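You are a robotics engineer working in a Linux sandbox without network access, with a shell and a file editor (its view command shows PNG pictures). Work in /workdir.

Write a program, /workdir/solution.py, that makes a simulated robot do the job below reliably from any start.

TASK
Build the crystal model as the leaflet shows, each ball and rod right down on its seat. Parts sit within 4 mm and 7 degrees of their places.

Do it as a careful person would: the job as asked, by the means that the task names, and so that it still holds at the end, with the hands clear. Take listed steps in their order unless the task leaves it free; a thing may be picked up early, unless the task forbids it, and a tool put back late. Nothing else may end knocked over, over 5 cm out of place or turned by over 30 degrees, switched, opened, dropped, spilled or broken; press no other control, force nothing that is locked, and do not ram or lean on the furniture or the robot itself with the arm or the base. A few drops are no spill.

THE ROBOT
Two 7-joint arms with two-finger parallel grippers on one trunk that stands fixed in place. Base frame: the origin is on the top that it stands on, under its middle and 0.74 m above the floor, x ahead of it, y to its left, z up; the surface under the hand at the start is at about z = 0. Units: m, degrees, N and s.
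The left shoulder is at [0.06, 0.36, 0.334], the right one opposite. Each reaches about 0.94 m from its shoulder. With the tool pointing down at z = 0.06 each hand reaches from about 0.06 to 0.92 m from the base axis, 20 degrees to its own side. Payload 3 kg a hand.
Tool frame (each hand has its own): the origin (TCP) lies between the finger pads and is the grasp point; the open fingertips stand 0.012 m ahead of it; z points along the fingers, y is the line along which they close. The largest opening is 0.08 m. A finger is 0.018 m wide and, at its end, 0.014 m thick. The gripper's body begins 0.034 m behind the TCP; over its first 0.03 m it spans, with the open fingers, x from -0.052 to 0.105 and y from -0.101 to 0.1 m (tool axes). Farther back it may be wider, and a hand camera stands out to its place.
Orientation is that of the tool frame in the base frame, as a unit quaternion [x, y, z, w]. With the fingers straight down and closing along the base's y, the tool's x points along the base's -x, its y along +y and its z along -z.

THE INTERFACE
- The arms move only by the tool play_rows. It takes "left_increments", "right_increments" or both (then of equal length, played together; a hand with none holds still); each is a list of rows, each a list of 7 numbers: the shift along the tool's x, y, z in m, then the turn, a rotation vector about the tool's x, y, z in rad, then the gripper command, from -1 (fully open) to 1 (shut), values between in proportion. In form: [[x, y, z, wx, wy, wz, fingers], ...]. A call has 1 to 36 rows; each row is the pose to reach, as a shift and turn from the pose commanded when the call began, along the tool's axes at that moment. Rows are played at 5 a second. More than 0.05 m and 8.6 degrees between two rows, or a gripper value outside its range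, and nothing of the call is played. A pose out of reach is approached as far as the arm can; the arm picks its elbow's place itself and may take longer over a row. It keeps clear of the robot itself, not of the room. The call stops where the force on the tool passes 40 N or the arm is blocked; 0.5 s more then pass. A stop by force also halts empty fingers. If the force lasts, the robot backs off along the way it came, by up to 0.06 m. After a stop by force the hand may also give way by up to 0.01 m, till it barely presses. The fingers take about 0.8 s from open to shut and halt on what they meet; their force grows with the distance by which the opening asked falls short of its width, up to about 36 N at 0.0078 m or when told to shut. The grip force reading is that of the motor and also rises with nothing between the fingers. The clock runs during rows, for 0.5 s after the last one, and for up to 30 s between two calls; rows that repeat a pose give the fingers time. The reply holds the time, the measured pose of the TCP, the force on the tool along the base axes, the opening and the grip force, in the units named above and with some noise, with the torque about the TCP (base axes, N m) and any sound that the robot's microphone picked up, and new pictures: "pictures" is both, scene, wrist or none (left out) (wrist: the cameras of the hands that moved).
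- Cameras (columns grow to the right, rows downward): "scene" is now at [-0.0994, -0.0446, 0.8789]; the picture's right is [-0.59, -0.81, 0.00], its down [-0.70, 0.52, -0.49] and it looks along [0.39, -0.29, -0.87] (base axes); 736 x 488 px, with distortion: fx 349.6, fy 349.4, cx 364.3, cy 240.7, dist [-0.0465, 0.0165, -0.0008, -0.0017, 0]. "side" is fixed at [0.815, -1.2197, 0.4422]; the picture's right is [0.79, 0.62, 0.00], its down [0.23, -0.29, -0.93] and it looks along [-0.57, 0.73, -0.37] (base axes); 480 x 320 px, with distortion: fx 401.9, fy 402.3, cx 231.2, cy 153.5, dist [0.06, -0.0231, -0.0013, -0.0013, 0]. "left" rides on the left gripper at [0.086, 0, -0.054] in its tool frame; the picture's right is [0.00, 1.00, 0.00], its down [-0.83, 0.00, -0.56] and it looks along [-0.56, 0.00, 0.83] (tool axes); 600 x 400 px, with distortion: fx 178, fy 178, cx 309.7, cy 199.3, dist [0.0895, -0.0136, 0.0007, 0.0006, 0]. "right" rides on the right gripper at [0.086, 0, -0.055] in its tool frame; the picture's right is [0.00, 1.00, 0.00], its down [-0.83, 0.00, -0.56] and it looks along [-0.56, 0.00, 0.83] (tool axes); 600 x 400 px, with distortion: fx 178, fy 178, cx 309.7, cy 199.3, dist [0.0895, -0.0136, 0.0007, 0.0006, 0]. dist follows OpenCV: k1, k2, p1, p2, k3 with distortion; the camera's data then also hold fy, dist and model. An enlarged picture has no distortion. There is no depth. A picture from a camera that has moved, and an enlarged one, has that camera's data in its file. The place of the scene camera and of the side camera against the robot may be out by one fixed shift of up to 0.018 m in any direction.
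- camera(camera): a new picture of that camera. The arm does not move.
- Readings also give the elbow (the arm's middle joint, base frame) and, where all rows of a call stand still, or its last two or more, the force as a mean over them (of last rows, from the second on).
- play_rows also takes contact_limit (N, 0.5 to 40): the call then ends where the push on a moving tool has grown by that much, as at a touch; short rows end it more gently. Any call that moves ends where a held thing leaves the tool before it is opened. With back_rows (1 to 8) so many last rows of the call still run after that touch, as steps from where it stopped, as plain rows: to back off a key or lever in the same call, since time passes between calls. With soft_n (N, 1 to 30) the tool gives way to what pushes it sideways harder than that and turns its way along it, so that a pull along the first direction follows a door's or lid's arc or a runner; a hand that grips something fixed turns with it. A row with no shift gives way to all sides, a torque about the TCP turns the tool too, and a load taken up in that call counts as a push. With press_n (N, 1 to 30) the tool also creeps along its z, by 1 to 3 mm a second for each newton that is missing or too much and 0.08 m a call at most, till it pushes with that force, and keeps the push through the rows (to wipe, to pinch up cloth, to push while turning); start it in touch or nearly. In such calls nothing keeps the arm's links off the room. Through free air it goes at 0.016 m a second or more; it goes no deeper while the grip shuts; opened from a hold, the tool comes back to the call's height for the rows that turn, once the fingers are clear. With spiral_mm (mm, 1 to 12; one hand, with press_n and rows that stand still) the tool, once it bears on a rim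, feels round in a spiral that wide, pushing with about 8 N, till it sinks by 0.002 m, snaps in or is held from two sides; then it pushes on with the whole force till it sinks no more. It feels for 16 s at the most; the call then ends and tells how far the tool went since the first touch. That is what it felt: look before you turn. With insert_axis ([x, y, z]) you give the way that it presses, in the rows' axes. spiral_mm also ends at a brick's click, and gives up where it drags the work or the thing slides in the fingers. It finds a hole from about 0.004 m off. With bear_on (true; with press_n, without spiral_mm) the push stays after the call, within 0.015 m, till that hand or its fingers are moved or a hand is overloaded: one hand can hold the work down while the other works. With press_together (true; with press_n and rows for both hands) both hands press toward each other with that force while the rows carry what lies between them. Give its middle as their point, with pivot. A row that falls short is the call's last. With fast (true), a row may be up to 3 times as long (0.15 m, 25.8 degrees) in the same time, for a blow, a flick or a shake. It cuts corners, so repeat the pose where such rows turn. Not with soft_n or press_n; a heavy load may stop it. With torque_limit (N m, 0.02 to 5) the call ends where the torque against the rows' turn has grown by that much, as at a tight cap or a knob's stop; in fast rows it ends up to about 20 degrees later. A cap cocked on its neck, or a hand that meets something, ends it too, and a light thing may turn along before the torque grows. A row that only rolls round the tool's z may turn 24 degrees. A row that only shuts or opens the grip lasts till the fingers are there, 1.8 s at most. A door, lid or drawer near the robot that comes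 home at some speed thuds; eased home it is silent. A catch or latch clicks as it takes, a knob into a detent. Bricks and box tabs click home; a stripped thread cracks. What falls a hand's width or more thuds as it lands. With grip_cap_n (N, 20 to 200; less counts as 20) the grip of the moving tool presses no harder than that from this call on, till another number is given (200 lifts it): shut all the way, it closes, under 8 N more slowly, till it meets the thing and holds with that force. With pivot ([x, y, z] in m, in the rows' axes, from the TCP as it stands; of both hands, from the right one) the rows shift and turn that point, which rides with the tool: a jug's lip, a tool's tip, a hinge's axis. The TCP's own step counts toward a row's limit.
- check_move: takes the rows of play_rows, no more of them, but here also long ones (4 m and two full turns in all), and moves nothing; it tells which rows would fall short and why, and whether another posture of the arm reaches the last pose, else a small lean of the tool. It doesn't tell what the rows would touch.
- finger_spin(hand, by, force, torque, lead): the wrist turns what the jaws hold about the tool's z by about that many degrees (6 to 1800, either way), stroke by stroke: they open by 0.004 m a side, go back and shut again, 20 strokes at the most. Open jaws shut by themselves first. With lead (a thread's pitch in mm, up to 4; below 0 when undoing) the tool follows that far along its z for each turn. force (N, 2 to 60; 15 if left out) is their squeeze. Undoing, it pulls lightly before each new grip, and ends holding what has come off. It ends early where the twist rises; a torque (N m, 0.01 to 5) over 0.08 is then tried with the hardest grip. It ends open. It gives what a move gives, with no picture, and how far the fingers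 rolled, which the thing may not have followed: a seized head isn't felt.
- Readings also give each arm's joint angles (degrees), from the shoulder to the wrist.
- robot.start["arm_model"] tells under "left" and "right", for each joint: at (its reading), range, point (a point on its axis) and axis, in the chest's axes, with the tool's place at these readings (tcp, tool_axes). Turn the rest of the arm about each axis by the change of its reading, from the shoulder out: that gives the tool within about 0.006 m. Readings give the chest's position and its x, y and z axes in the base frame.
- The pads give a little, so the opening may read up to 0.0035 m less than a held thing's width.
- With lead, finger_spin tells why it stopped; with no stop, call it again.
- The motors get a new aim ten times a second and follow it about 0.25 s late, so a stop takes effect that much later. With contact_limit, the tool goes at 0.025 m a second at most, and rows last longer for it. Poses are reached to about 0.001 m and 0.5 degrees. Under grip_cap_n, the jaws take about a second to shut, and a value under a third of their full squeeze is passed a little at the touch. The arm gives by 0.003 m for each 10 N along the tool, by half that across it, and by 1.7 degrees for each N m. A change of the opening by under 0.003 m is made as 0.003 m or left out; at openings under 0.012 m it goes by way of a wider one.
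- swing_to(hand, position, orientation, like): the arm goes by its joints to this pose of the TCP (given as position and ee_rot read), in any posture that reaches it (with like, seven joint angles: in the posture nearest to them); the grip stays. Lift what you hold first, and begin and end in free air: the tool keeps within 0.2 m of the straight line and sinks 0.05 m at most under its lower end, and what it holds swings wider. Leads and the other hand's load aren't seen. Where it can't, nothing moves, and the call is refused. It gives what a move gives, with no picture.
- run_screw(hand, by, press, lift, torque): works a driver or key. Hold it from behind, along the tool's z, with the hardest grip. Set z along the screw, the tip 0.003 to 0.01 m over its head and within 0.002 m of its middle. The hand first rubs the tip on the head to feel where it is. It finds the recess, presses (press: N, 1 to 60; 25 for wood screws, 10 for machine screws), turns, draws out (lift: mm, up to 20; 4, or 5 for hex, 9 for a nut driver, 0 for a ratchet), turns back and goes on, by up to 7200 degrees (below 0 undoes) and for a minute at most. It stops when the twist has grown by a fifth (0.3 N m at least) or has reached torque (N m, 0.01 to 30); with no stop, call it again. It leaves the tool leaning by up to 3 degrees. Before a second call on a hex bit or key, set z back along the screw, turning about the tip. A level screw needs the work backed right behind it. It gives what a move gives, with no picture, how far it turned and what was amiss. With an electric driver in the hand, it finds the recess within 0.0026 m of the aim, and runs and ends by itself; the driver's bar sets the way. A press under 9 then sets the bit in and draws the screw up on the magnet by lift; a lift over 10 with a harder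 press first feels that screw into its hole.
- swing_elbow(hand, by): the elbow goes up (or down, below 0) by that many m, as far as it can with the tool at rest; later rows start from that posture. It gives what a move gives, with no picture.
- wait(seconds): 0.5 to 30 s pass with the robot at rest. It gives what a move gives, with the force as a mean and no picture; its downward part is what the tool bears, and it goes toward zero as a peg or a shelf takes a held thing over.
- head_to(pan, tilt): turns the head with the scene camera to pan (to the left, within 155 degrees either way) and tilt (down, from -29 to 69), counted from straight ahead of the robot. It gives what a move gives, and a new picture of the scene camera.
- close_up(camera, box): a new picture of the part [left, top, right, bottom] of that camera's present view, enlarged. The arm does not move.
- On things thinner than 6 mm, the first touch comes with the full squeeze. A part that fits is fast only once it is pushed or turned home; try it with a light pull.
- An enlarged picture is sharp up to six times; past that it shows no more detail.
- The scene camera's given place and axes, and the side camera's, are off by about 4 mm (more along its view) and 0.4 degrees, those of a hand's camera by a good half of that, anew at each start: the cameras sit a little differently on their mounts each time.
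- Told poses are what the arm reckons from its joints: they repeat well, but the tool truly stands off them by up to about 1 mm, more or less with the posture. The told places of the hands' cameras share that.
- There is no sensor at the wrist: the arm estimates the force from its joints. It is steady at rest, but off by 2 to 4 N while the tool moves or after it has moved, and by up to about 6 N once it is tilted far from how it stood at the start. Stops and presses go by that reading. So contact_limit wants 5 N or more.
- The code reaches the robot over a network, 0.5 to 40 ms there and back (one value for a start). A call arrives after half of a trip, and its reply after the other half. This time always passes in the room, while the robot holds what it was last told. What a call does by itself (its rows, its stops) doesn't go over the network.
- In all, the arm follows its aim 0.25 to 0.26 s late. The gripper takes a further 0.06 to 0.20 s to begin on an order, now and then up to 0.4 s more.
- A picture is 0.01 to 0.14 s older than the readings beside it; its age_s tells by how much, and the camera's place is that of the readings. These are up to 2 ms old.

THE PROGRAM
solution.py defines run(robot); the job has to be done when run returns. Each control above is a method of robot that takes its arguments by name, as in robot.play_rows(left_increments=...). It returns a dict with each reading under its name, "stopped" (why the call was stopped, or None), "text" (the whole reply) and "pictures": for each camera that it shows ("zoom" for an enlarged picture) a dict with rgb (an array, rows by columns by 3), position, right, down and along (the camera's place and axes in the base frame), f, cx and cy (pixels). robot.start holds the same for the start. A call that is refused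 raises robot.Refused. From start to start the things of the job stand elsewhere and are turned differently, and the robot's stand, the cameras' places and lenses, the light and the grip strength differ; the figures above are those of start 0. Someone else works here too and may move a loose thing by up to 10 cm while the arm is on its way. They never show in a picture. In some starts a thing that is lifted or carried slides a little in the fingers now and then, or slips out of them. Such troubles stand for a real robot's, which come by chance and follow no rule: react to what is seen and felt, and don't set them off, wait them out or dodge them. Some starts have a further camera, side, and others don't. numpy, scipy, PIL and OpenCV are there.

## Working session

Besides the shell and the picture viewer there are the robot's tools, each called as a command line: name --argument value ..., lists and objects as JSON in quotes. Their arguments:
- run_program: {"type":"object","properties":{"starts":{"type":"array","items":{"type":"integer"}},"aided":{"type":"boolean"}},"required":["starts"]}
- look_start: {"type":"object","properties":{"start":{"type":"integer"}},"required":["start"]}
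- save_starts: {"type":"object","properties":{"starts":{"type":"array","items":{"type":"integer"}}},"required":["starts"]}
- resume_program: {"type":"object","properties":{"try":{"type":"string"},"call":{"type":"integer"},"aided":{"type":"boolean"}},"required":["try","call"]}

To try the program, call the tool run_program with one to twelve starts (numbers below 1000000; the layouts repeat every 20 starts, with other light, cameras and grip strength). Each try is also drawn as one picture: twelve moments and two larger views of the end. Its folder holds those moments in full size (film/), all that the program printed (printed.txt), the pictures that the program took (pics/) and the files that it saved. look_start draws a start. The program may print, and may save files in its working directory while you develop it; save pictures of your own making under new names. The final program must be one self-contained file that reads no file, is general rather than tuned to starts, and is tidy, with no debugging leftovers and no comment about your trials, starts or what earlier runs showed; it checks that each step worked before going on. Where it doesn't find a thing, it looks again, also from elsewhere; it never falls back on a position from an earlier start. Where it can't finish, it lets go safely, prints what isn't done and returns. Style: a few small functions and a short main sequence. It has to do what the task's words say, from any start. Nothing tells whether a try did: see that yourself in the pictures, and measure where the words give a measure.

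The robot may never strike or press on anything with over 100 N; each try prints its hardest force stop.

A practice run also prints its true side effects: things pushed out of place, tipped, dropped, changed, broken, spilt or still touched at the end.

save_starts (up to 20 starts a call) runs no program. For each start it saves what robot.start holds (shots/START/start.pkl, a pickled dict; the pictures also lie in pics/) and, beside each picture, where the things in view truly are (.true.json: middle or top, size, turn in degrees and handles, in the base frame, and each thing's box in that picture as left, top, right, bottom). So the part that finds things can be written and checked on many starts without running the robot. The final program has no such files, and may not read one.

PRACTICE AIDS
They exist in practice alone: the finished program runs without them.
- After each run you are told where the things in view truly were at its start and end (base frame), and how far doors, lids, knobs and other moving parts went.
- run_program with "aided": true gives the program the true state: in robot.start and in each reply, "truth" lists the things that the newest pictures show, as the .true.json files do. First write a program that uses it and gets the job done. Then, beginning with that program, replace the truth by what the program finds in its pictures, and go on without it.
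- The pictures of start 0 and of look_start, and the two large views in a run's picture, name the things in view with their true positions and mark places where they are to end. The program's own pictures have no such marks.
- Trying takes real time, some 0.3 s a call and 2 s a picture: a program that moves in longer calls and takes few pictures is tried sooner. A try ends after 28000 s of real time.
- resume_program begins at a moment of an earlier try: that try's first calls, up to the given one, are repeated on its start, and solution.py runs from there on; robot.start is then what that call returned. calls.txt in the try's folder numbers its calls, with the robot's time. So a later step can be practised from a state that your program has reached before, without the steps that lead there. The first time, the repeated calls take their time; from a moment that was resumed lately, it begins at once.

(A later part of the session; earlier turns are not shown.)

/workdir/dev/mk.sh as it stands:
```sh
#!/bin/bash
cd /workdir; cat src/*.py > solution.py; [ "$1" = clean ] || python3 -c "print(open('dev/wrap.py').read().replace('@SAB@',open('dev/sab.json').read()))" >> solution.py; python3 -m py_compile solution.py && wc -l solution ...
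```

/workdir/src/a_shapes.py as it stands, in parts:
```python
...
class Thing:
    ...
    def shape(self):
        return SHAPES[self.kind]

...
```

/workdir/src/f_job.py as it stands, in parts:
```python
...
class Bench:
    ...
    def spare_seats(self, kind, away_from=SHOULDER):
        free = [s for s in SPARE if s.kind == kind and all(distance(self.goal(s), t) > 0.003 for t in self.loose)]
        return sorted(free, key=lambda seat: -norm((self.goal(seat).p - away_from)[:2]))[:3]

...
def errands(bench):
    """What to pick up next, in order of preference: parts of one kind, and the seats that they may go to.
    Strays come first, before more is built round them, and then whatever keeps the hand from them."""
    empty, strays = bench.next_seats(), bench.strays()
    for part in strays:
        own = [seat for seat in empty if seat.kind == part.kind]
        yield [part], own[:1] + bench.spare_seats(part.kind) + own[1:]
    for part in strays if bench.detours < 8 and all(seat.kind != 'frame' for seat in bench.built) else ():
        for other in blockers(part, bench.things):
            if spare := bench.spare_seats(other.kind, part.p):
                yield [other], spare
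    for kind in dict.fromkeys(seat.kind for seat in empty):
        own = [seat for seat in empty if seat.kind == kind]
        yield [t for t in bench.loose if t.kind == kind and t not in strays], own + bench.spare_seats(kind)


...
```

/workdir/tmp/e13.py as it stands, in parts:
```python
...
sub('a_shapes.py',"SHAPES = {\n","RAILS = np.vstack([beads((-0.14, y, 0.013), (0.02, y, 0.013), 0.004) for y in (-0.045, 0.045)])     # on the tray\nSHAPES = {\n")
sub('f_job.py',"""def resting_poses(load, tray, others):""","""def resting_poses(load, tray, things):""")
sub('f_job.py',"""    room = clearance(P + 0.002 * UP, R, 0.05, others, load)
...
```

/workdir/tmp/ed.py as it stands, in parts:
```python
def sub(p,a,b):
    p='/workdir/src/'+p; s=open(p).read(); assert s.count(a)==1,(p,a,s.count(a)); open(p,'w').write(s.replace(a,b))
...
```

```bash
cd /workdir/tmp && python3 - <<'E'
from ed import *
sub('f_job.py',"""        own = [seat for seat in empty if seat.kind == part.kind]
        yield [part], own[:1] + bench.spare_seats(part.kind) + own[1:]
""","""        own, spare = [seat for seat in empty if seat.kind == part.kind], bench.spare_seats(part.kind)
        yield [part], spare + own if part.shape.stems else own + spare
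""")
E
cd ..; bash dev/mk.sh; H=1 python3 tmp/t21.py 12 2>&1 | tail -2 | cut -c1-400
```

```text
1760 solution.py
12 cpu 73 t 516 held 324 swings 9 loaded 1 miss 1.0 built 20 5 6 5 3 g30/163 g0/165 r0/164 g0/158 g0/147 c12/157 s96/85 s6/172 s6/167 s0/155 c24/167 c18/154 c24/145 c24/131 f0/155 g18/168 g0/166 r0/165 g0/158 g0/147
```

run_program --starts '[120,121,122,123,124,125,126,127,128,129,130,131]'

```text
start 120: the program ran to its end; ended at 783 s after 585 calls; force stops 0; side effects: none; picture: runs/025_start120/film.png
truly, at the start (base frame, m): crystal model base middle [0.255, -0.5, 0.018], turned 95.0 degrees; green ball middle [0.356, -0.881, 0.025], turned 87.0 degrees; green ball middle [0.359, -0.827, 0.025], turned 87.0 degrees; green ball middle [0.363, -0.719, 0.025], turned 87.0 degrees; green ball middle [0.366, -0.665, 0.025], turned 87.0 degrees; green ball middle [0.301, -0.878, 0.025], turned 87.0 degrees; green ball middle [0.306, -0.77, 0.025], turned 87.0 degrees; green ball middle [0.308, -0.717, 0.025], turned 87.0 degrees; green ball middle [0.311, -0.663, 0.025], turned 87.0 degrees; red ball middle [0.361, -0.773, 0.025], turned 87.0 degrees; red ball middle [0.304, -0.824, 0.025], turned 87.0 degrees; square frame middle [0.188, -0.765, 0.021], turned 87.0 degrees; stemmed red ball middle [0.305, -0.322, 0.073], turned 92.0 degrees; corner rod middle [0.185, -0.327, 0.075], turned 92.0 degrees; stemmed red ball middle [0.303, -0.262, 0.073], turned 92.0 degrees; corner rod middle [0.183, -0.267, 0.075], turned 92.0 degrees
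truly, at the end (base frame, m): crystal model base middle [0.255, -0.5, 0.018], turned 95.0 degrees; green ball middle [0.356, -0.881, 0.025], turned 87.0 degrees; green ball middle [0.359, -0.827, 0.025], turned 87.0 degrees; green ball middle [0.363, -0.719, 0.025], turned 87.0 degrees; green ball middle [0.366, -0.665, 0.025], turned 87.0 degrees; green ball middle [0.179, -0.436, 0.041], turned -152.0 degrees; green ball middle [0.19, -0.575, 0.041], turned -163.0 degrees; green ball middle [0.318, -0.424, 0.041], turned 117.0 degrees; green ball middle [0.33, -0.564, 0.041], turned 98.0 degrees; red ball middle [0.361, -0.773, 0.025], turned 87.0 degrees; red ball middle [0.254, -0.5, 0.041], turned -133.0 degrees; square frame middle [0.188, -0.765, 0.021], turned 87.0 degrees; stemmed red ball middle [0.185, -0.506, 0.069], turned 32.0 degrees; corner rod middle [0.185, -0.327, 0.075], turned 92.0 degrees; stemmed red ball middle [0.249, -0.43, 0.069], turned 82.0 degrees; corner rod middle [0.183, -0.267, 0.075], turned 92.0 degrees
Trying again: the stemmed ball slipped out of the fingers.
Trying again: the stemmed ball had to be set down on the way.
Trying again: the stemmed ball slipped out of the fingers.
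Trying again: the corner rod slipped out of the fingers.
practice stress test ended early

start 121: the program ran to its end; ended at 2074 s after 1365 calls; force stops 0; side effects: none; picture: runs/025_start121/film.png
truly, at the start (base frame, m): crystal model base middle [0.298, -0.495, 0.018], turned -82.0 degrees; green ball middle [0.364, -0.883, 0.025], turned 87.0 degrees; green ball middle [0.367, -0.829, 0.025], turned 87.0 degrees; green ball middle [0.374, -0.721, 0.025], turned 87.0 degrees; green ball middle [0.377, -0.667, 0.025], turned 87.0 degrees; green ball middle [0.309, -0.88, 0.025], turned 87.0 degrees; green ball middle [0.315, -0.772, 0.025], turned 87.0 degrees; green ball middle [0.319, -0.718, 0.025], turned 87.0 degrees; green ball middle [0.322, -0.664, 0.025], turned 87.0 degrees; red ball middle [0.37, -0.775, 0.025], turned 87.0 degrees; red ball middle [0.312, -0.826, 0.025], turned 87.0 degrees; square frame middle [0.198, -0.765, 0.021], turned 87.0 degrees; stemmed red ball middle [0.339, -0.325, 0.073], turned 86.0 degrees; corner rod middle [0.22, -0.316, 0.075], turned 86.0 degrees; stemmed red ball middle [0.344, -0.265, 0.073], turned 86.0 degrees; corner rod middle [0.224, -0.256, 0.075], turned 86.0 degrees
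truly, at the end (base frame, m): crystal model base middle [0.298, -0.495, 0.018], turned -82.0 degrees; green ball middle [0.219, -0.435, 0.041], turned -143.0 degrees; green ball middle [0.368, -0.831, 0.025], turned 88.0 degrees; green ball middle [0.373, -0.723, 0.025], turned 87.0 degrees; green ball middle [0.376, -0.669, 0.025], turned 87.0 degrees; green ball middle [0.341, -0.806, 0.026], turned 158.0 degrees; green ball middle [0.239, -0.574, 0.041], turned 125.0 degrees; green ball middle [0.358, -0.416, 0.041], turned 116.0 degrees; green ball middle [0.377, -0.555, 0.041], turned 107.0 degrees; red ball middle [0.371, -0.776, 0.025], turned 87.0 degrees; red ball middle [0.298, -0.495, 0.041], turned 35.0 degrees; square frame middle [0.198, -0.767, 0.021], turned 87.0 degrees; stemmed red ball middle [0.229, -0.505, 0.069], turned -68.0 degrees; corner rod middle [0.22, -0.316, 0.075], turned 86.0 degrees; stemmed red ball middle [0.288, -0.426, 0.069], turned 66.0 degrees; corner rod middle [0.352, -0.146, 0.075], turned 45.0 degrees
Trying again: the green ball slipped out of the fingers.
Trying again: the stemmed ball had to be set down on the way.
Trying again: the stemmed ball slipped out of the fingers.
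Trying again: the stemmed ball had to be laid down on the way.
Trying again: the stemmed ball has swung in the fingers.
Trying again: the rack is not where it was.
Trying again: the rack is not where it was.
Trying again: the stemmed ball had to be laid down on the way.
Trying again: the stemmed ball had to be set down on the way.
Trying again: the stemmed ball slipped out of the fingers.
Trying again: the stemmed ball had to be laid down on the way.
Trying again: the stemmed ball had to be set down on the way.
Trying again: the corner rod slipped out of the fingers.
Trying again: the corner rod had to be set down on the way.
Trying again: the corner rod had to be set down on the way.
Trying again: the corner rod had to be set down on the way.
practice stress test ended early

start 122: the program ran to its end; ended at 924 s after 644 calls; force stops 0; side effects: cell side2 on the floor; picture: runs/025_start122/film.png
truly, at the start (base frame, m): crystal model base middle [0.313, -0.528, 0.018], turned 87.0 degrees; green ball middle [0.449, -0.939, 0.025], turned 86.0 degrees; green ball middle [0.452, -0.885, 0.025], turned 86.0 degrees; green ball middle [0.459, -0.778, 0.025], turned 86.0 degrees; green ball middle [0.462, -0.724, 0.025], turned 86.0 degrees; green ball middle [0.394, -0.936, 0.025], turned 86.0 degrees; green ball middle [0.401, -0.828, 0.025], turned 86.0 degrees; green ball middle [0.404, -0.774, 0.025], turned 86.0 degrees; green ball middle [0.366, -0.698, 0.025], turned -49.0 degrees; red ball middle [0.455, -0.831, 0.025], turned 86.0 degrees; red ball middle [0.397, -0.882, 0.025], turned 86.0 degrees; square frame middle [0.283, -0.821, 0.021], turned 86.0 degrees; stemmed red ball middle [0.385, -0.37, 0.073], turned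 90.0 degrees; corner rod middle [0.265, -0.37, 0.075], turned 90.0 degrees; stemmed red ball middle [0.385, -0.31, 0.073], turned 90.0 degrees; corner rod middle [0.265, -0.31, 0.075], turned 90.0 degrees
truly, at the end (base frame, m): crystal model base middle [0.313, -0.528, 0.018], turned 87.0 degrees; green ball middle [0.45, -0.938, 0.025], turned 86.0 degrees; green ball middle [0.453, -0.884, 0.025], turned 86.0 degrees; green ball middle [0.46, -0.777, 0.025], turned 86.0 degrees; green ball middle [0.463, -0.723, 0.025], turned 86.0 degrees; green ball middle [0.379, -0.601, 0.041], turned 103.0 degrees; green ball middle [0.24, -0.594, 0.041], turned 95.0 degrees; green ball middle [0.387, -0.461, 0.041], turned 136.0 degrees; green ball middle [0.246, -0.454, 0.041], turned -99.0 degrees; red ball middle [0.457, -0.83, 0.025], turned 86.0 degrees; red ball middle [0.313, -0.528, 0.041], turned 7.0 degrees; square frame middle [0.284, -0.82, 0.021], turned 86.0 degrees; stemmed red ball middle [0.243, -0.524, 0.069], turned -156.0 degrees; corner rod middle [0.265, -0.37, 0.075], turned 90.0 degrees; stemmed red ball middle [0.317, -0.458, 0.069], turned 60.0 degrees; corner rod middle [0.265, -0.31, 0.075], turned 90.0 degrees
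Trying again: the stemmed ball slipped out of the fingers.
Trying again: the stemmed ball had to be laid down on the way.
Trying again: the stemmed ball had to be laid down on the way.
Trying again: the stemmed ball had to be set down on the way.
Trying again: the stemmed ball slipped out of the fingers.
Trying again: no stemmed ball was found that can be picked up.
practice stress test ended early

start 123: the program ran to its end; ended at 1234 s after 833 calls; force stops 0; side effects: none; picture: runs/025_start123/film.png
truly, at the start (base frame, m): crystal model base middle [0.272, -0.485, 0.018], turned 89.0 degrees; green ball middle [0.433, -0.878, 0.025], turned 88.0 degrees; green ball middle [0.435, -0.824, 0.025], turned 88.0 degrees; green ball middle [0.44, -0.716, 0.025], turned 88.0 degrees; green ball middle [0.442, -0.662, 0.025], turned 88.0 degrees; green ball middle [0.378, -0.876, 0.025], turned 88.0 degrees; green ball middle [0.383, -0.768, 0.025], turned 88.0 degrees; green ball middle [0.385, -0.714, 0.025], turned 88.0 degrees; green ball middle [0.357, -0.633, 0.025], turned 54.0 degrees; red ball middle [0.438, -0.77, 0.025], turned 88.0 degrees; red ball middle [0.381, -0.822, 0.025], turned 88.0 degrees; square frame middle [0.265, -0.764, 0.021], turned 88.0 degrees; stemmed red ball middle [0.407, -0.315, 0.073], turned 92.0 degrees; corner rod middle [0.287, -0.319, 0.075], turned 92.0 degrees; stemmed red ball middle [0.406, -0.255, 0.073], turned 92.0 degrees; corner rod middle [0.286, -0.259, 0.075], turned 92.0 degrees
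truly, at the end (base frame, m): crystal model base middle [0.272, -0.484, 0.018], turned 90.0 degrees; green ball middle [0.436, -0.88, 0.025], turned 87.0 degrees; green ball middle [0.438, -0.825, 0.025], turned 90.0 degrees; green ball middle [0.441, -0.717, 0.025], turned 88.0 degrees; green ball middle [0.202, -0.414, 0.041], turned -11.0 degrees; green ball middle [0.38, -0.878, 0.025], turned 88.0 degrees; green ball middle [0.343, -0.414, 0.041], turned 89.0 degrees; green ball middle [0.342, -0.555, 0.041], turned 109.0 degrees; green ball middle [0.202, -0.554, 0.041], turned 70.0 degrees; red ball middle [0.272, -0.484, 0.041], turned 117.0 degrees; red ball middle [0.409, -0.856, 0.025], turned 22.0 degrees; square frame middle [0.265, -0.765, 0.021], turned 88.0 degrees; stemmed red ball middle [0.202, -0.484, 0.069], turned -34.0 degrees; corner rod middle [0.287, -0.319, 0.075], turned 92.0 degrees; stemmed red ball middle [0.272, -0.415, 0.069], turned 72.0 degrees; corner rod middle [0.286, -0.259, 0.075], turned 92.0 degrees
Trying again: the green ball slipped out of the fingers.
Trying again: the stemmed ball slipped out of the fingers.
Trying again: the stemmed ball had to be laid down on the way.
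Trying again: the stemmed ball had to be laid down on the way.
Trying again: the stemmed ball had to be set down on the way.
Trying again: the stemmed ball slipped out of the fingers.
Trying again: the stemmed ball had to be set down on the way.
Trying again: the corner rod slipped out of the fingers.
practice stress test ended early

start 124: the program ran to its end; ended at 527 s after 382 calls; force stops 0; side effects: none; picture: runs/025_start124/film.png
truly, at the start (base frame, m): crystal model base middle [0.314, -0.503, 0.018], turned 92.0 degrees; green ball middle [0.448, -0.883, 0.025], turned 90.0 degrees; green ball middle [0.448, -0.829, 0.025], turned 90.0 degrees; green ball middle [0.447, -0.721, 0.025], turned 90.0 degrees; green ball middle [0.447, -0.667, 0.025], turned 90.0 degrees; green ball middle [0.393, -0.884, 0.025], turned 90.0 degrees; green ball middle [0.392, -0.776, 0.025], turned 90.0 degrees; green ball middle [0.392, -0.722, 0.025], turned 90.0 degrees; green ball middle [0.366, -0.657, 0.025], turned -68.0 degrees; red ball middle [0.447, -0.775, 0.025], turned 90.0 degrees; red ball middle [0.393, -0.83, 0.025], turned 90.0 degrees; square frame middle [0.274, -0.776, 0.021], turned 90.0 degrees; stemmed red ball middle [0.385, -0.32, 0.073], turned 90.0 degrees; corner rod middle [0.265, -0.32, 0.075], turned 90.0 degrees; stemmed red ball middle [0.385, -0.26, 0.073], turned 90.0 degrees; corner rod middle [0.265, -0.26, 0.075], turned 90.0 degrees
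truly, at the end (base frame, m): crystal model base middle [0.314, -0.503, 0.018], turned 92.0 degrees; green ball middle [0.448, -0.883, 0.025], turned 90.0 degrees; green ball middle [0.448, -0.829, 0.025], turned 90.0 degrees; green ball middle [0.447, -0.721, 0.025], turned 90.0 degrees; green ball middle [0.447, -0.667, 0.025], turned 90.0 degrees; green ball middle [0.386, -0.571, 0.041], turned 110.0 degrees; green ball middle [0.246, -0.575, 0.041], turned 31.0 degrees; green ball middle [0.382, -0.431, 0.041], turned 133.0 degrees; green ball middle [0.241, -0.436, 0.041], turned -158.0 degrees; red ball middle [0.447, -0.775, 0.025], turned 90.0 degrees; red ball middle [0.314, -0.503, 0.041], turned 48.0 degrees; square frame middle [0.274, -0.776, 0.021], turned 90.0 degrees; stemmed red ball middle [0.317, -0.37, 0.012], turned -89.0 degrees; corner rod middle [0.265, -0.32, 0.075], turned 90.0 degrees; stemmed red ball middle [0.244, -0.506, 0.069], turned 50.0 degrees; corner rod middle [0.265, -0.26, 0.075], turned 90.0 degrees
Trying again: the stemmed ball slipped out of the fingers.
Trying again: no stemmed ball was found that can be picked up.
practice stress test ended early

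start 125: the program ran to its end; ended at 1229 s after 914 calls; force stops 0; side effects: none; picture: runs/025_start125/film.png
truly, at the start (base frame, m): crystal model base middle [0.306, -0.491, 0.018], turned 90.0 degrees; green ball middle [0.457, -0.879, 0.025], turned 91.0 degrees; green ball middle [0.456, -0.825, 0.025], turned 91.0 degrees; green ball middle [0.453, -0.717, 0.025], turned 91.0 degrees; green ball middle [0.452, -0.663, 0.025], turned 91.0 degrees; green ball middle [0.402, -0.88, 0.025], turned 91.0 degrees; green ball middle [0.4, -0.772, 0.025], turned 91.0 degrees; green ball middle [0.398, -0.718, 0.025], turned 91.0 degrees; green ball middle [0.397, -0.664, 0.025], turned 91.0 degrees; red ball middle [0.455, -0.771, 0.025], turned 91.0 degrees; red ball middle [0.401, -0.826, 0.025], turned 91.0 degrees; square frame middle [0.282, -0.775, 0.021], turned 91.0 degrees; stemmed red ball middle [0.385, -0.32, 0.073], turned 90.0 degrees; corner rod middle [0.265, -0.32, 0.075], turned 90.0 degrees; stemmed red ball middle [0.385, -0.26, 0.073], turned 90.0 degrees; corner rod middle [0.265, -0.26, 0.075], turned 90.0 degrees
truly, at the end (base frame, m): crystal model base middle [0.306, -0.491, 0.018], turned 90.0 degrees; green ball middle [0.457, -0.879, 0.025], turned 91.0 degrees; green ball middle [0.456, -0.825, 0.025], turned 91.0 degrees; green ball middle [0.454, -0.717, 0.025], turned 91.0 degrees; green ball middle [0.453, -0.663, 0.025], turned 91.0 degrees; green ball middle [0.235, -0.421, 0.041], turned -171.0 degrees; green ball middle [0.236, -0.561, 0.041], turned 92.0 degrees; green ball middle [0.375, -0.421, 0.041], turned 172.0 degrees; green ball middle [0.376, -0.561, 0.041], turned 90.0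 degrees; red ball middle [0.455, -0.771, 0.025], turned 91.0 degrees; red ball middle [0.306, -0.491, 0.041], turned 94.0 degrees; square frame middle [0.281, -0.775, 0.021], turned 91.0 degrees; stemmed red ball middle [0.236, -0.491, 0.069], turned 22.0 degrees; corner rod middle [0.235, -0.421, 0.107], turned 51.0 degrees; stemmed red ball middle [0.305, -0.421, 0.069], turned 70.0 degrees; corner rod middle [0.265, -0.26, 0.075], turned 90.0 degrees
Trying again: the green ball slipped out of the fingers.
Trying again: the stemmed ball slipped out of the fingers.
Trying again: the centre rod had to be set down on the way.
Trying again: the stemmed ball had to be laid down on the way.
Trying again: the stemmed ball had to be laid down on the way.
Trying again: the stemmed ball had to be set down on the way.
Trying again: the stemmed ball slipped out of the fingers.
Trying again: the stemmed ball had to be set down on the way.
Trying again: the corner rod slipped out of the fingers.
Trying again: the corner rod had to be set down on the way.
practice stress test ended early

start 126: the program ran to its end; ended at 760 s after 587 calls; force stops 0; side effects: none; picture: runs/025_start126/film.png
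truly, at the start (base frame, m): crystal model base middle [0.326, -0.485, 0.018], turned -82.0 degrees; green ball middle [0.424, -0.874, 0.025], turned 94.0 degrees; green ball middle [0.42, -0.82, 0.025], turned 94.0 degrees; green ball middle [0.413, -0.713, 0.025], turned 94.0 degrees; green ball middle [0.41, -0.659, 0.025], turned 94.0 degrees; green ball middle [0.369, -0.878, 0.025], turned 94.0 degrees; green ball middle [0.362, -0.77, 0.025], turned 94.0 degrees; green ball middle [0.359, -0.716, 0.025], turned 94.0 degrees; green ball middle [0.355, -0.662, 0.025], turned 94.0 degrees; red ball middle [0.417, -0.766, 0.025], turned 94.0 degrees; red ball middle [0.365, -0.824, 0.025], turned 94.0 degrees; square frame middle [0.244, -0.777, 0.021], turned 94.0 degrees; stemmed red ball middle [0.385, -0.32, 0.073], turned 90.0 degrees; corner rod middle [0.265, -0.32, 0.075], turned 90.0 degrees; stemmed red ball middle [0.385, -0.26, 0.073], turned 90.0 degrees; corner rod middle [0.265, -0.26, 0.075], turned 90.0 degrees
truly, at the end (base frame, m): crystal model base middle [0.326, -0.485, 0.018], turned -82.0 degrees; green ball middle [0.424, -0.874, 0.025], turned 94.0 degrees; green ball middle [0.421, -0.82, 0.025], turned 94.0 degrees; green ball middle [0.414, -0.712, 0.025], turned 94.0 degrees; green ball middle [0.41, -0.659, 0.025], turned 94.0 degrees; green ball middle [0.246, -0.426, 0.041], turned -155.0 degrees; green ball middle [0.266, -0.565, 0.041], turned 134.0 degrees; green ball middle [0.385, -0.406, 0.041], turned -176.0 degrees; green ball middle [0.405, -0.545, 0.041], turned 114.0 degrees; red ball middle [0.417, -0.766, 0.025], turned 94.0 degrees; red ball middle [0.326, -0.486, 0.041], turned 124.0 degrees; square frame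 middle [0.245, -0.778, 0.021], turned 94.0 degrees; stemmed red ball middle [0.257, -0.496, 0.069], turned 50.0 degrees; corner rod middle [0.265, -0.32, 0.075], turned 90.0 degrees; stemmed red ball middle [0.316, -0.417, 0.069], turned -36.0 degrees; corner rod middle [0.265, -0.26, 0.075], turned 90.0 degrees
Trying again: the stemmed ball slipped out of the fingers.
Trying again: the stemmed ball had to be laid down on the way.
Trying again: the stemmed ball had to be set down on the way.
Trying again: the stemmed ball slipped out of the fingers.
Trying again: the corner rod slipped out of the fingers.
practice stress test ended early

start 127: the program ran to its end; ended at 1086 s after 884 calls; force stops 0; side effects: none; picture: runs/025_start127/film.png
truly, at the start (base frame, m): crystal model base middle [0.317, -0.527, 0.018], turned 177.0 degrees; green ball middle [0.496, -0.934, 0.025], turned 89.0 degrees; green ball middle [0.497, -0.88, 0.025], turned 89.0 degrees; green ball middle [0.5, -0.772, 0.025], turned 89.0 degrees; green ball middle [0.501, -0.718, 0.025], turned 89.0 degrees; green ball middle [0.441, -0.933, 0.025], turned 89.0 degrees; green ball middle [0.444, -0.825, 0.025], turned 89.0 degrees; green ball middle [0.445, -0.771, 0.025], turned 89.0 degrees; green ball middle [0.446, -0.717, 0.025], turned 89.0 degrees; red ball middle [0.499, -0.826, 0.025], turned 89.0 degrees; red ball middle [0.442, -0.879, 0.025], turned 89.0 degrees; square frame middle [0.326, -0.822, 0.021], turned 89.0 degrees; stemmed red ball middle [0.435, -0.37, 0.073], turned 90.0 degrees; corner rod middle [0.315, -0.37, 0.075], turned 90.0 degrees; stemmed red ball middle [0.435, -0.31, 0.073], turned 90.0 degrees; corner rod middle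 [0.315, -0.31, 0.075], turned 90.0 degrees
truly, at the end (base frame, m): crystal model base middle [0.317, -0.528, 0.018], turned 177.0 degrees; green ball middle [0.496, -0.934, 0.025], turned 89.0 degrees; green ball middle [0.497, -0.88, 0.025], turned 89.0 degrees; green ball middle [0.5, -0.772, 0.025], turned 89.0 degrees; green ball middle [0.25, -0.455, 0.041], turned -1.0 degrees; green ball middle [0.441, -0.933, 0.025], turned 89.0 degrees; green ball middle [0.39, -0.461, 0.041], turned 120.0 degrees; green ball middle [0.383, -0.601, 0.041], turned 99.0 degrees; green ball middle [0.244, -0.594, 0.041], turned 38.0 degrees; red ball middle [0.498, -0.826, 0.025], turned 89.0 degrees; red ball middle [0.317, -0.527, 0.041], turned -153.0 degrees; square frame middle [0.325, -0.822, 0.021], turned 89.0 degrees; stemmed red ball middle [0.247, -0.524, 0.069], turned 24.0 degrees; corner rod middle [0.25, -0.455, 0.107], turned 72.0 degrees; stemmed red ball middle [0.32, -0.458, 0.069], turned -72.0 degrees; corner rod middle [0.315, -0.31, 0.075], turned 90.0 degrees
Trying again: the red ball slipped out of the fingers.
Trying again: the stemmed ball slipped out of the fingers.
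Trying again: the stemmed ball had to be set down on the way.
Trying again: the centre rod had to be set down on the way.
Trying again: the stemmed ball slipped out of the fingers.
Trying again: the corner rod slipped out of the fingers.
Trying again: the corner rod had to be set down on the way.
Trying again: the stemmed ball had to be set down on the way.
practice stress test ended early

start 128: the program ran to its end; ended at 1628 s after 1149 calls; force stops 0; side effects: none; picture: runs/025_start128/film.png
truly, at the start (base frame, m): crystal model base middle [0.336, -0.524, 0.018], turned 88.0 degrees; green ball middle [0.48, -0.936, 0.025], turned 86.0 degrees; green ball middle [0.484, -0.882, 0.025], turned 86.0 degrees; green ball middle [0.492, -0.774, 0.025], turned 86.0 degrees; green ball middle [0.496, -0.721, 0.025], turned 86.0 degrees; green ball middle [0.425, -0.932, 0.025], turned 86.0 degrees; green ball middle [0.433, -0.824, 0.025], turned 86.0 degrees; green ball middle [0.437, -0.77, 0.025], turned 86.0 degrees; green ball middle [0.402, -0.691, 0.025], turned -3.0 degrees; red ball middle [0.488, -0.828, 0.025], turned 86.0 degrees; red ball middle [0.429, -0.878, 0.025], turned 86.0 degrees; square frame middle [0.315, -0.815, 0.021], turned 86.0 degrees; stemmed red ball middle [0.406, -0.369, 0.073], turned 91.0 degrees; corner rod middle [0.286, -0.37, 0.075], turned 91.0 degrees; stemmed red ball middle [0.406, -0.309, 0.073], turned 91.0 degrees; corner rod middle [0.286, -0.31, 0.075], turned 91.0 degrees
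truly, at the end (base frame, m): crystal model base middle [0.336, -0.524, 0.018], turned 88.0 degrees; green ball middle [0.482, -0.934, 0.025], turned 86.0 degrees; green ball middle [0.486, -0.88, 0.025], turned 86.0 degrees; green ball middle [0.493, -0.772, 0.025], turned 86.0 degrees; green ball middle [0.497, -0.718, 0.025], turned 86.0 degrees; green ball middle [0.403, -0.597, 0.041], turned 115.0 degrees; green ball middle [0.263, -0.592, 0.041], turned 5.0 degrees; green ball middle [0.408, -0.457, 0.041], turned 135.0 degrees; green ball middle [0.268, -0.452, 0.041], turned -53.0 degrees; red ball middle [0.489, -0.826, 0.025], turned 86.0 degrees; red ball middle [0.336, -0.524, 0.041], turned 75.0 degrees; square frame middle [0.315, -0.813, 0.021], turned 86.0 degrees; stemmed red ball middle [0.265, -0.522, 0.069], turned 143.0 degrees; corner rod middle [0.268, -0.452, 0.107], turned 74.0 degrees; stemmed red ball middle [0.338, -0.454, 0.069], turned 143.0 degrees; corner rod middle [0.286, -0.31, 0.075], turned 91.0 degrees
Trying again: the stemmed ball slipped out of the fingers.
Trying again: the centre rod had to be set down on the way.
Trying again: the stemmed ball had to be laid down on the way.
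Trying again: a move was stopped: stopped in row 7 (right hand): the force on the tool changed by as much as was asked; the commanded pose now lies on the row's line, as far along as the tool got.
Trying again: a move was stopped: stopped in row 7 (right hand): the force on the tool changed by as much as was asked; the commanded pose now lies on the row's line, as far along as the tool got.
Trying again: a move was stopped: stopped in row 7 (right hand): the force on the tool changed by as much as was asked; the commanded pose now lies on the row's line, as far along as the tool got.
Trying again: the stemmed ball had to be laid down on the way.
Trying again: the stemmed ball had to be laid down on the way.
Trying again: the stemmed ball had to be laid down on the way.
Trying again: the stemmed ball had to be set down on the way.
Trying again: the stemmed ball slipped out of the fingers.
Trying again: the stemmed ball had to be laid down on the way.
Trying again: the stemmed ball had to be laid down on the way.
Trying again: the stemmed ball had to be set down on the way.
Trying again: the corner rod slipped out of the fingers.
Trying again: the corner rod had to be set down on the way.
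practice stress test ended early

start 129: the program ran to its end; ended at 2144 s after 1351 calls; force stops 0; side effects: none; picture: runs/025_start129/film.png
truly, at the start (base frame, m): crystal model base middle [0.303, -0.496, 0.018], turned 92.0 degrees; green ball middle [0.44, -0.87, 0.025], turned 93.0 degrees; green ball middle [0.437, -0.816, 0.025], turned 93.0 degrees; green ball middle [0.431, -0.708, 0.025], turned 93.0 degrees; green ball middle [0.428, -0.654, 0.025], turned 93.0 degrees; green ball middle [0.385, -0.873, 0.025], turned 93.0 degrees; green ball middle [0.379, -0.765, 0.025], turned 93.0 degrees; green ball middle [0.376, -0.711, 0.025], turned 93.0 degrees; green ball middle [0.373, -0.657, 0.025], turned 93.0 degrees; red ball middle [0.434, -0.762, 0.025], turned 93.0 degrees; red ball middle [0.382, -0.819, 0.025], turned 93.0 degrees; square frame middle [0.261, -0.771, 0.021], turned 93.0 degrees; stemmed red ball middle [0.37, -0.35, 0.06], turned 158.0 degrees; corner rod middle [0.268, -0.317, 0.075], turned 93.0 degrees; stemmed red ball middle [0.384, -0.25, 0.073], turned 93.0 degrees; corner rod middle [0.264, -0.257, 0.075], turned 93.0 degrees
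truly, at the end (base frame, m): crystal model base middle [0.302, -0.497, 0.018], turned 92.0 degrees; green ball middle [0.484, -0.871, 0.025], turned 98.0 degrees; green ball middle [0.374, -0.565, 0.041], turned 153.0 degrees; green ball middle [0.46, -0.711, 0.025], turned 99.0 degrees; green ball middle [0.452, -0.658, 0.025], turned 99.0 degrees; green ball middle [0.23, -0.429, 0.041], turned -167.0 degrees; green ball middle [0.404, -0.741, 0.027], turned 141.0 degrees; green ball middle [0.318, -0.46, 0.038], turned 126.0 degrees; green ball middle [0.234, -0.569, 0.041], turned 104.0 degrees; red ball middle [0.468, -0.765, 0.025], turned 99.0 degrees; red ball middle [0.302, -0.497, 0.041], turned 93.0 degrees; square frame middle [0.29, -0.787, 0.021], turned 98.0 degrees; stemmed red ball middle [0.233, -0.499, 0.069], turned 137.0 degrees; corner rod middle [0.23, -0.429, 0.107], turned 54.0 degrees; stemmed red ball middle [0.3, -0.427, 0.069], turned 73.0 degrees; corner rod middle [0.266, -0.254, 0.075], turned 94.0 degrees
Trying again: the green ball slipped out of the fingers.
Trying again: the stemmed ball did not go onto its seat.
Trying again: the stemmed ball slipped out of the fingers.
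Trying again: the stemmed ball slipped out of the fingers.
Trying again: the stemmed ball had to be set down on the way.
Trying again: the stemmed ball slipped out of the fingers.
Trying again: the corner rod slipped out of the fingers.
Trying again: a move was stopped: stopped in row 7 (right hand): the force on the tool changed by as much as was asked; the commanded pose now lies on the row's line, as far along as the tool got.
Trying again: the corner rod had to be laid down on the way.
Trying again: the fingers missed the corner rod.
Trying again: the fingers missed the corner rod.
Trying again: the fingers missed the corner rod.
Trying again: the fingers missed the corner rod.
Trying again: the fingers missed the corner rod.
Trying again: the fingers missed the corner rod.
Trying again: the fingers missed the corner rod.
Not on its seat: green ball, corner rod, corner rod, frame, green ball, green ball, green ball, green ball, red ball

start 130: the program ran to its end; ended at 708 s after 549 calls; force stops 0; side effects: cell side3 on the floor; picture: runs/025_start130/film.png
truly, at the start (base frame, m): crystal model base middle [0.325, -0.548, 0.018], turned -92.0 degrees; green ball middle [0.445, -0.933, 0.025], turned 90.0 degrees; green ball middle [0.445, -0.879, 0.025], turned 90.0 degrees; green ball middle [0.445, -0.771, 0.025], turned 90.0 degrees; green ball middle [0.445, -0.717, 0.025], turned 90.0 degrees; green ball middle [0.39, -0.933, 0.025], turned 90.0 degrees; green ball middle [0.39, -0.825, 0.025], turned 90.0 degrees; green ball middle [0.39, -0.771, 0.025], turned 90.0 degrees; green ball middle [0.357, -0.702, 0.025], turned 111.0 degrees; red ball middle [0.445, -0.825, 0.025], turned 90.0 degrees; red ball middle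 [0.39, -0.879, 0.025], turned 90.0 degrees; square frame middle [0.272, -0.825, 0.021], turned 90.0 degrees; stemmed red ball middle [0.417, -0.375, 0.073], turned 90.0 degrees; corner rod middle [0.297, -0.375, 0.075], turned 90.0 degrees; stemmed red ball middle [0.417, -0.315, 0.073], turned 90.0 degrees; corner rod middle [0.297, -0.315, 0.075], turned 90.0 degrees
truly, at the end (base frame, m): crystal model base middle [0.325, -0.548, 0.018], turned -92.0 degrees; green ball middle [0.445, -0.933, 0.025], turned 90.0 degrees; green ball middle [0.445, -0.879, 0.025], turned 90.0 degrees; green ball middle [0.445, -0.771, 0.025], turned 90.0 degrees; green ball middle [0.445, -0.717, 0.025], turned 90.0 degrees; green ball middle [0.393, -0.62, 0.041], turned 101.0 degrees; green ball middle [0.253, -0.616, 0.041], turned 159.0 degrees; green ball middle [0.397, -0.481, 0.041], turned 120.0 degrees; green ball middle [0.257, -0.476, 0.041], turned 161.0 degrees; red ball middle [0.445, -0.825, 0.025], turned 90.0 degrees; red ball middle [0.325, -0.549, 0.041], turned 131.0 degrees; square frame middle [0.272, -0.825, 0.021], turned 90.0 degrees; stemmed red ball middle [0.255, -0.546, 0.069], turned -14.0 degrees; corner rod middle [0.297, -0.374, 0.075], turned 90.0 degrees; stemmed red ball middle [0.327, -0.479, 0.069], turned 90.0 degrees; corner rod middle [0.297, -0.314, 0.075], turned 90.0 degrees
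Trying again: the stemmed ball slipped out of the fingers.
Trying again: the stemmed ball had to be set down on the way.
Trying again: the stemmed ball slipped out of the fingers.
Trying again: no stemmed ball was found that can be picked up.
practice stress test ended early

start 131: the program ran to its end; ended at 816 s after 648 calls; force stops 0; side effects: none; picture: runs/025_start131/film.png
truly, at the start (base frame, m): crystal model base middle [0.313, -0.564, 0.018], turned 89.0 degrees; green ball middle [0.461, -0.936, 0.025], turned 89.0 degrees; green ball middle [0.462, -0.882, 0.025], turned 89.0 degrees; green ball middle [0.464, -0.774, 0.025], turned 89.0 degrees; green ball middle [0.465, -0.72, 0.025], turned 89.0 degrees; green ball middle [0.406, -0.935, 0.025], turned 89.0 degrees; green ball middle [0.408, -0.827, 0.025], turned 89.0 degrees; green ball middle [0.409, -0.773, 0.025], turned 89.0 degrees; green ball middle [0.41, -0.719, 0.025], turned 89.0 degrees; red ball middle [0.463, -0.828, 0.025], turned 89.0 degrees; red ball middle [0.407, -0.881, 0.025], turned 89.0 degrees; square frame middle [0.29, -0.825, 0.021], turned 89.0 degrees; stemmed red ball middle [0.435, -0.368, 0.073], turned 91.0 degrees; corner rod middle [0.315, -0.37, 0.075], turned 91.0 degrees; stemmed red ball middle [0.434, -0.308, 0.073], turned 91.0 degrees; corner rod middle [0.314, -0.31, 0.075], turned 91.0 degrees
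truly, at the end (base frame, m): crystal model base middle [0.312, -0.564, 0.018], turned 89.0 degrees; green ball middle [0.461, -0.936, 0.025], turned 89.0 degrees; green ball middle [0.381, -0.636, 0.041], turned 149.0 degrees; green ball middle [0.464, -0.774, 0.025], turned 89.0 degrees; green ball middle [0.465, -0.72, 0.025], turned 89.0 degrees; green ball middle [0.241, -0.633, 0.041], turned 19.0 degrees; green ball middle [0.243, -0.493, 0.041], turned -161.0 degrees; green ball middle [0.384, -0.495, 0.041], turned -169.0 degrees; green ball middle [0.411, -0.719, 0.025], turned 91.0 degrees; red ball middle [0.313, -0.564, 0.041], turned 149.0 degrees; red ball middle [0.385, -0.743, 0.025], turned 121.0 degrees; square frame middle [0.281, -0.83, 0.021], turned 92.0 degrees; stemmed red ball middle [0.242, -0.563, 0.069], turned -99.0 degrees; corner rod middle [0.316, -0.37, 0.075], turned 91.0 degrees; stemmed red ball middle [0.314, -0.495, 0.069], turned 52.0 degrees; corner rod middle [0.314, -0.31, 0.075], turned 91.0 degrees
Trying again: the red ball slipped out of the fingers.
Trying again: the stemmed ball slipped out of the fingers.
Trying again: the stemmed ball had to be set down on the way.
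Trying again: the stemmed ball slipped out of the fingers.
Trying again: the corner rod slipped out of the fingers.
Trying again: the corner rod had to be set down on the way.
practice stress test ended early
```

```bash
cd /workdir; ls; wc -l src/*; cat dev/mk.sh; cat dev/sab.json | head -c 1500; echo; cat dev/wrap.py
```

```text
__pycache__
dev
pics
runs
shots
solution.py
src
start0
sv
tmp
  258 src/a_shapes.py
  195 src/b_vision.py
  273 src/c_find.py
  217 src/d_arm.py
  165 src/e_plan.py
  540 src/f_job.py
 1648 total
#!/bin/bash
cd /workdir; cat src/*.py > solution.py; [ "$1" = clean ] || python3 -c "print(open('dev/wrap.py').read().replace('@SAB@',open('dev/sab.json').read()))" >> solution.py; python3 -m py_compile solution.py && wc -l solution.py
{"120": [[8, 8], [9, 0], [11, 4]], "121": [[0, 7], [6, 7], [9, 3], [11, 9]], "122": [[6, 3], [8, 6], [11, 3]], "123": [[0, 4], [6, 9], [9, 9], [11, 3]], "124": [[6, 3], [7, 2], [10, 5]], "125": [[4, 12], [6, 10], [8, 3], [10, 4]], "126": [[7, 6], [9, 2], [10, 5]], "127": [[2, 11], [6, 9], [7, 0], [12, 6]], "128": [[6, 7], [7, 5], [10, 8]], "129": [[1, 2], [8, 4], [9, 0], [12, 6]], "130": [[6, 5], [9, 6], [12, 1]], "131": [[1, 11], [6, 3], [9, 1], [10, 8]]}


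# ================= development wrapper =================
import pickle as _pk, time as _tm, sys as _sys, os as _os, traceback as _tb
_LOGF=open('log.txt','w'); _REC=[]; _S={'n':0,'t':0,'truth':[],'fit':0}
def _log(*a):
    print(f"[{_S['n']:4d} {_S['t']:6.1f}]",*a,file=_LOGF); _LOGF.flush()
def _mm(v): return '('+' '.join(f'{x*1e3:.1f}' for x in v)+')'
class _Robot:
    def __init__(s,r): s._r=r; s.start=r.start; s.Refused=r.Refused
    def __getattr__(s,name):
        f=getattr(s._r,name)
        def g(**k):
            _S['n']+=1
            if name=='play_rows' and 'drop' in _S:
                row,g_=_S.pop('drop'); rows=k['right_increments']
                if row>=len(rows)-1: _S['drop']=max(0,row-len(rows)-2),g_
                else:
                    for x in rows[row:]: x[6]=g_
                    f(**k); _log('SABOTAGE row',row,'of',len(rows)); _S['n']+=1; k=dict(right_increments=[[0,0,0,0,0,0,1]]*3)
            try: r=f(**k)
            except s._r.Refused as e:
                _log('REFUSED',name,e); _S['n']-=1; raise
            if 'clock' in r: _S['t']=r['clock']
            if r.get('truth'): _S['truth']=r['truth']
            extra=[l[:160] for l in r['text'].split('\n') if l and not l.startswith(('left_','right_','chest','head','clock','right joints allow','stopped in'))]
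            if name in ('swing_elbow','swing_to') or name=='play_rows' and 'right_increments' in k:
                err=''
                if 'goal' in _S:
                    (p,R),ld=_S.pop('goal'); p1,R1=np.array(r['right_position']),Rot.from_quat(r['right_ee_rot']).as_matrix(); tip=ld.at([0,0,-ld.shape.foot]) if ld else np.zeros(3)
                    err='err '+_mm(p1-p)+(' tip '+_mm(p1+R1@tip-p-R@tip) if ld else '')
                _log('  play' if name=='play_rows' else '  '+name,len(k.get('right_increments',())),k.get('contact_limit',''),_mm(r['right_position']),err,'F',r['right_force'],'gap',r['right_finger_gap'],'q',np.round(r['right_joint angles']).astype(int),'elb',np.round(r['right_elbow'],2),(r['stopped'] or '')[:70],extra or '')
            elif name=='check_move' and 'every row is in reach' not in r['text']: _log('  check',r['text'][:260].replace('\n',' '))
            elif name=='close_up': r['pictures']['zoom']['call']=_S['n']
            return r
        return g
_P0=Arm.play
def _play(s,poses,**k):
    _S['goal']=poses[-1],s.load; return _P0(s,poses,**k)
Arm.play=_play
_V0=View.__init__
def _vinit(s,picture,mount,fingers=()):
    _V0(s,picture,mount,fingers); s.meta={k:v for k,v in picture.items() if k!='rgb'}; s.mount=mount
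View.__init__=_vinit
def _pack(t): return (t.kind,t.p.copy(),t.R.copy())
def _truth(t):
    key={'base':'base','frame':'frame','stemmed ball':'stemmed'}.get(t.kind,t.kind); c=t.at([0,0,{'base':.018,'stemmed ball':-.0415}.get(t.kind,0)])
    T=[x for x in _S['truth'] if key in x['name'] and (t.kind!='red ball' or 'stemmed' not in x['name']) and norm(np.array(x['centre'])-c)<.025]
    return f"true-est {_mm(np.array(T[0]['centre'])-c)} tilt {T[0]['tilt']}" if T else ''
_fit0=fit
def fit(things,views,scene,shift,twist,reach=0.003,axes=np.eye(3),mount=None,near=None):
    who=_sys._getframe(1).f_code.co_name; b=things[0].copy()
    rec=dict(who=who,n=_S['n'],things=[scene.index(t) if t in scene else _pack(t) for t in things],scene=[_pack(t) for t in scene],views=[(v.meta,v.fingers,v.mount.copy()) for v in views],args=(shift,twist,reach,axes,None,near))
    s=_fit0(things,views,scene,shift,twist,reach,axes,mount,near); t=things[0]
    rec['after']=[_pack(x) for x in things]; rec['share']=s
    if who=='match': who='spot_load' if _sys._getframe(2).f_code.co_name=='settle' else ''; rec['who']=who
    if who in ('calibrate','spot_load','spot_part','spot_seat','put'):
        _REC.append(rec); _log(f'#{len(_REC)-1}',who+'*'*(near is not None),t.kind,f'share {s:.2f} d',_mm((t.p-b.p)@axes),'rot',np.round(np.degrees(Rot.from_matrix(t.R@b.R.T).as_rotvec())@axes,1),f'tilt {angle(t.axis,UP):.1f}',_truth(t))
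    return s
def _wrap(name,after=None):
    f=globals()[name]
    def g(*a,**k):
        t=_tm.process_time()
        try: r=f(*a,**k)
        except Trouble as e:
            _log('TROUBLE in',name,':',e); raise
        if after: after(a,r,_tm.process_time()-t)
        return r
    globals()[name]=g
def _keep(who,views,things):
    _REC.append(dict(who=who,n=_S['n'],views=[(v.meta,v.fingers,v.mount.copy()) for v in views],scene=[_pack(x) for x in things],things=[],after=[])); return f'#{len(_REC)-1}'
def _desc(x): return f'{x.kind} {_mm(x.p)} tilt {angle(x.axis,UP):.0f} head {heading(x.axis):.0f} {_truth(x)}'
def _stock(a,r,t):
    b=a[0]; _log(_keep('stock',a[1],b.things),f'STOCK cpu {t:.1f} mount',_mm(b.arm.mount),'missing',{k:missing(b,k) for k in OPENING if missing(b,k)},'built',len(b.built),[_desc(x) for x in b.loose if angle(x.axis,UP)>2])
_wrap('take_stock',_stock)
_id0=identify
def identify(ball,views,scene,*a):
    r=_id0(ball,views,scene,*a)
    if _sys._getframe(1).f_code.co_name=='second_look': _log(_keep('second',views,scene+[r]*bool(r)),'SECOND',r and _desc(r))
    return r
_wrap('find_rod',lambda a,r,t:_log(_keep('shafts',a[0],a[1]+[r]*bool(r)),f'SHAFTS cpu {t:.1f}',r and _desc(r)))
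_wrap('slips',lambda a,r,t:_log(_keep('slips',a[2],a[0].things+[a[1]]),'SEARCH',a[1].kind))
import json as _js
_START=_os.getcwd().rsplit('start',1)[-1]; _SAB=_js.loads('''@SAB@''').get(_START,[]); _CNT={}
class _Done(Exception): pass
_STRESS=bool(_SAB)
def _took(a,r,t):
    b=a[0]; arm=b.arm; k=arm.load.kind; ax=arm.load.axis; _S['none']=0
    _log(f'TOOK {k} cpu {t:.1f} posture',np.round(posture(*arm.pose),2),'load',_mm(arm.load.p),f'tilt {np.degrees(np.arctan2(ax[0],-ax[2])):.0f} roll {np.degrees(np.arcsin(ax[1])):.0f}','SNATCH' if not b.targets else 'TOSPARE' if b.targets[0] in SPARE else '')
    if _SAB and len(b.built)>=_SAB[0][0] and not b.strays() and b.targets and b.targets[0] not in SPARE and arm.held()[0].axis[2]>.98:
        _S['drop']=_SAB[0][1],1-(arm.gap+.014)/.04; _S['until']=len(b.built); _SAB.pop(0)
_wrap('take',_took)
_t1=take
def take(b):
    if _STRESS and not _SAB and len(b.built)>_S['until'] and not b.strays() and not any(missing(b,k) for k in OPENING): _log('TROUBLE none: STRESS PASSED'); raise _Done
    try: _t1(b)
    except Trouble as e:
        _S['none']=_S.get('none',0)+('picked up' in str(e))
        if _STRESS and _S['none']>1: _log('TROUBLE none: STRESS FAILED'); raise _Done
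        raise
_wrap('put',lambda a,r,t:_log(f'PUT {a[1].kind} {len(a[0].built)} cpu {t:.1f} posture',np.round(posture(*a[0].arm.pose),2)))
_wrap('press_home',lambda a,r,t:_log(f'  short {r*1e3:.1f}'))
for _n in ('carry','survey','set_down'): _wrap(_n)
_run0=run
def run(robot):
    np.set_printoptions(suppress=True,linewidth=200)
    try: _run0(_Robot(robot))
    except _Done: print('practice stress test ended early')
    except Exception:
        _log(_tb.format_exc()); raise
    finally: _log(f'END cpu {_tm.process_time():.0f}'); _pk.dump(_REC,open('rec.pkl','wb'))
```

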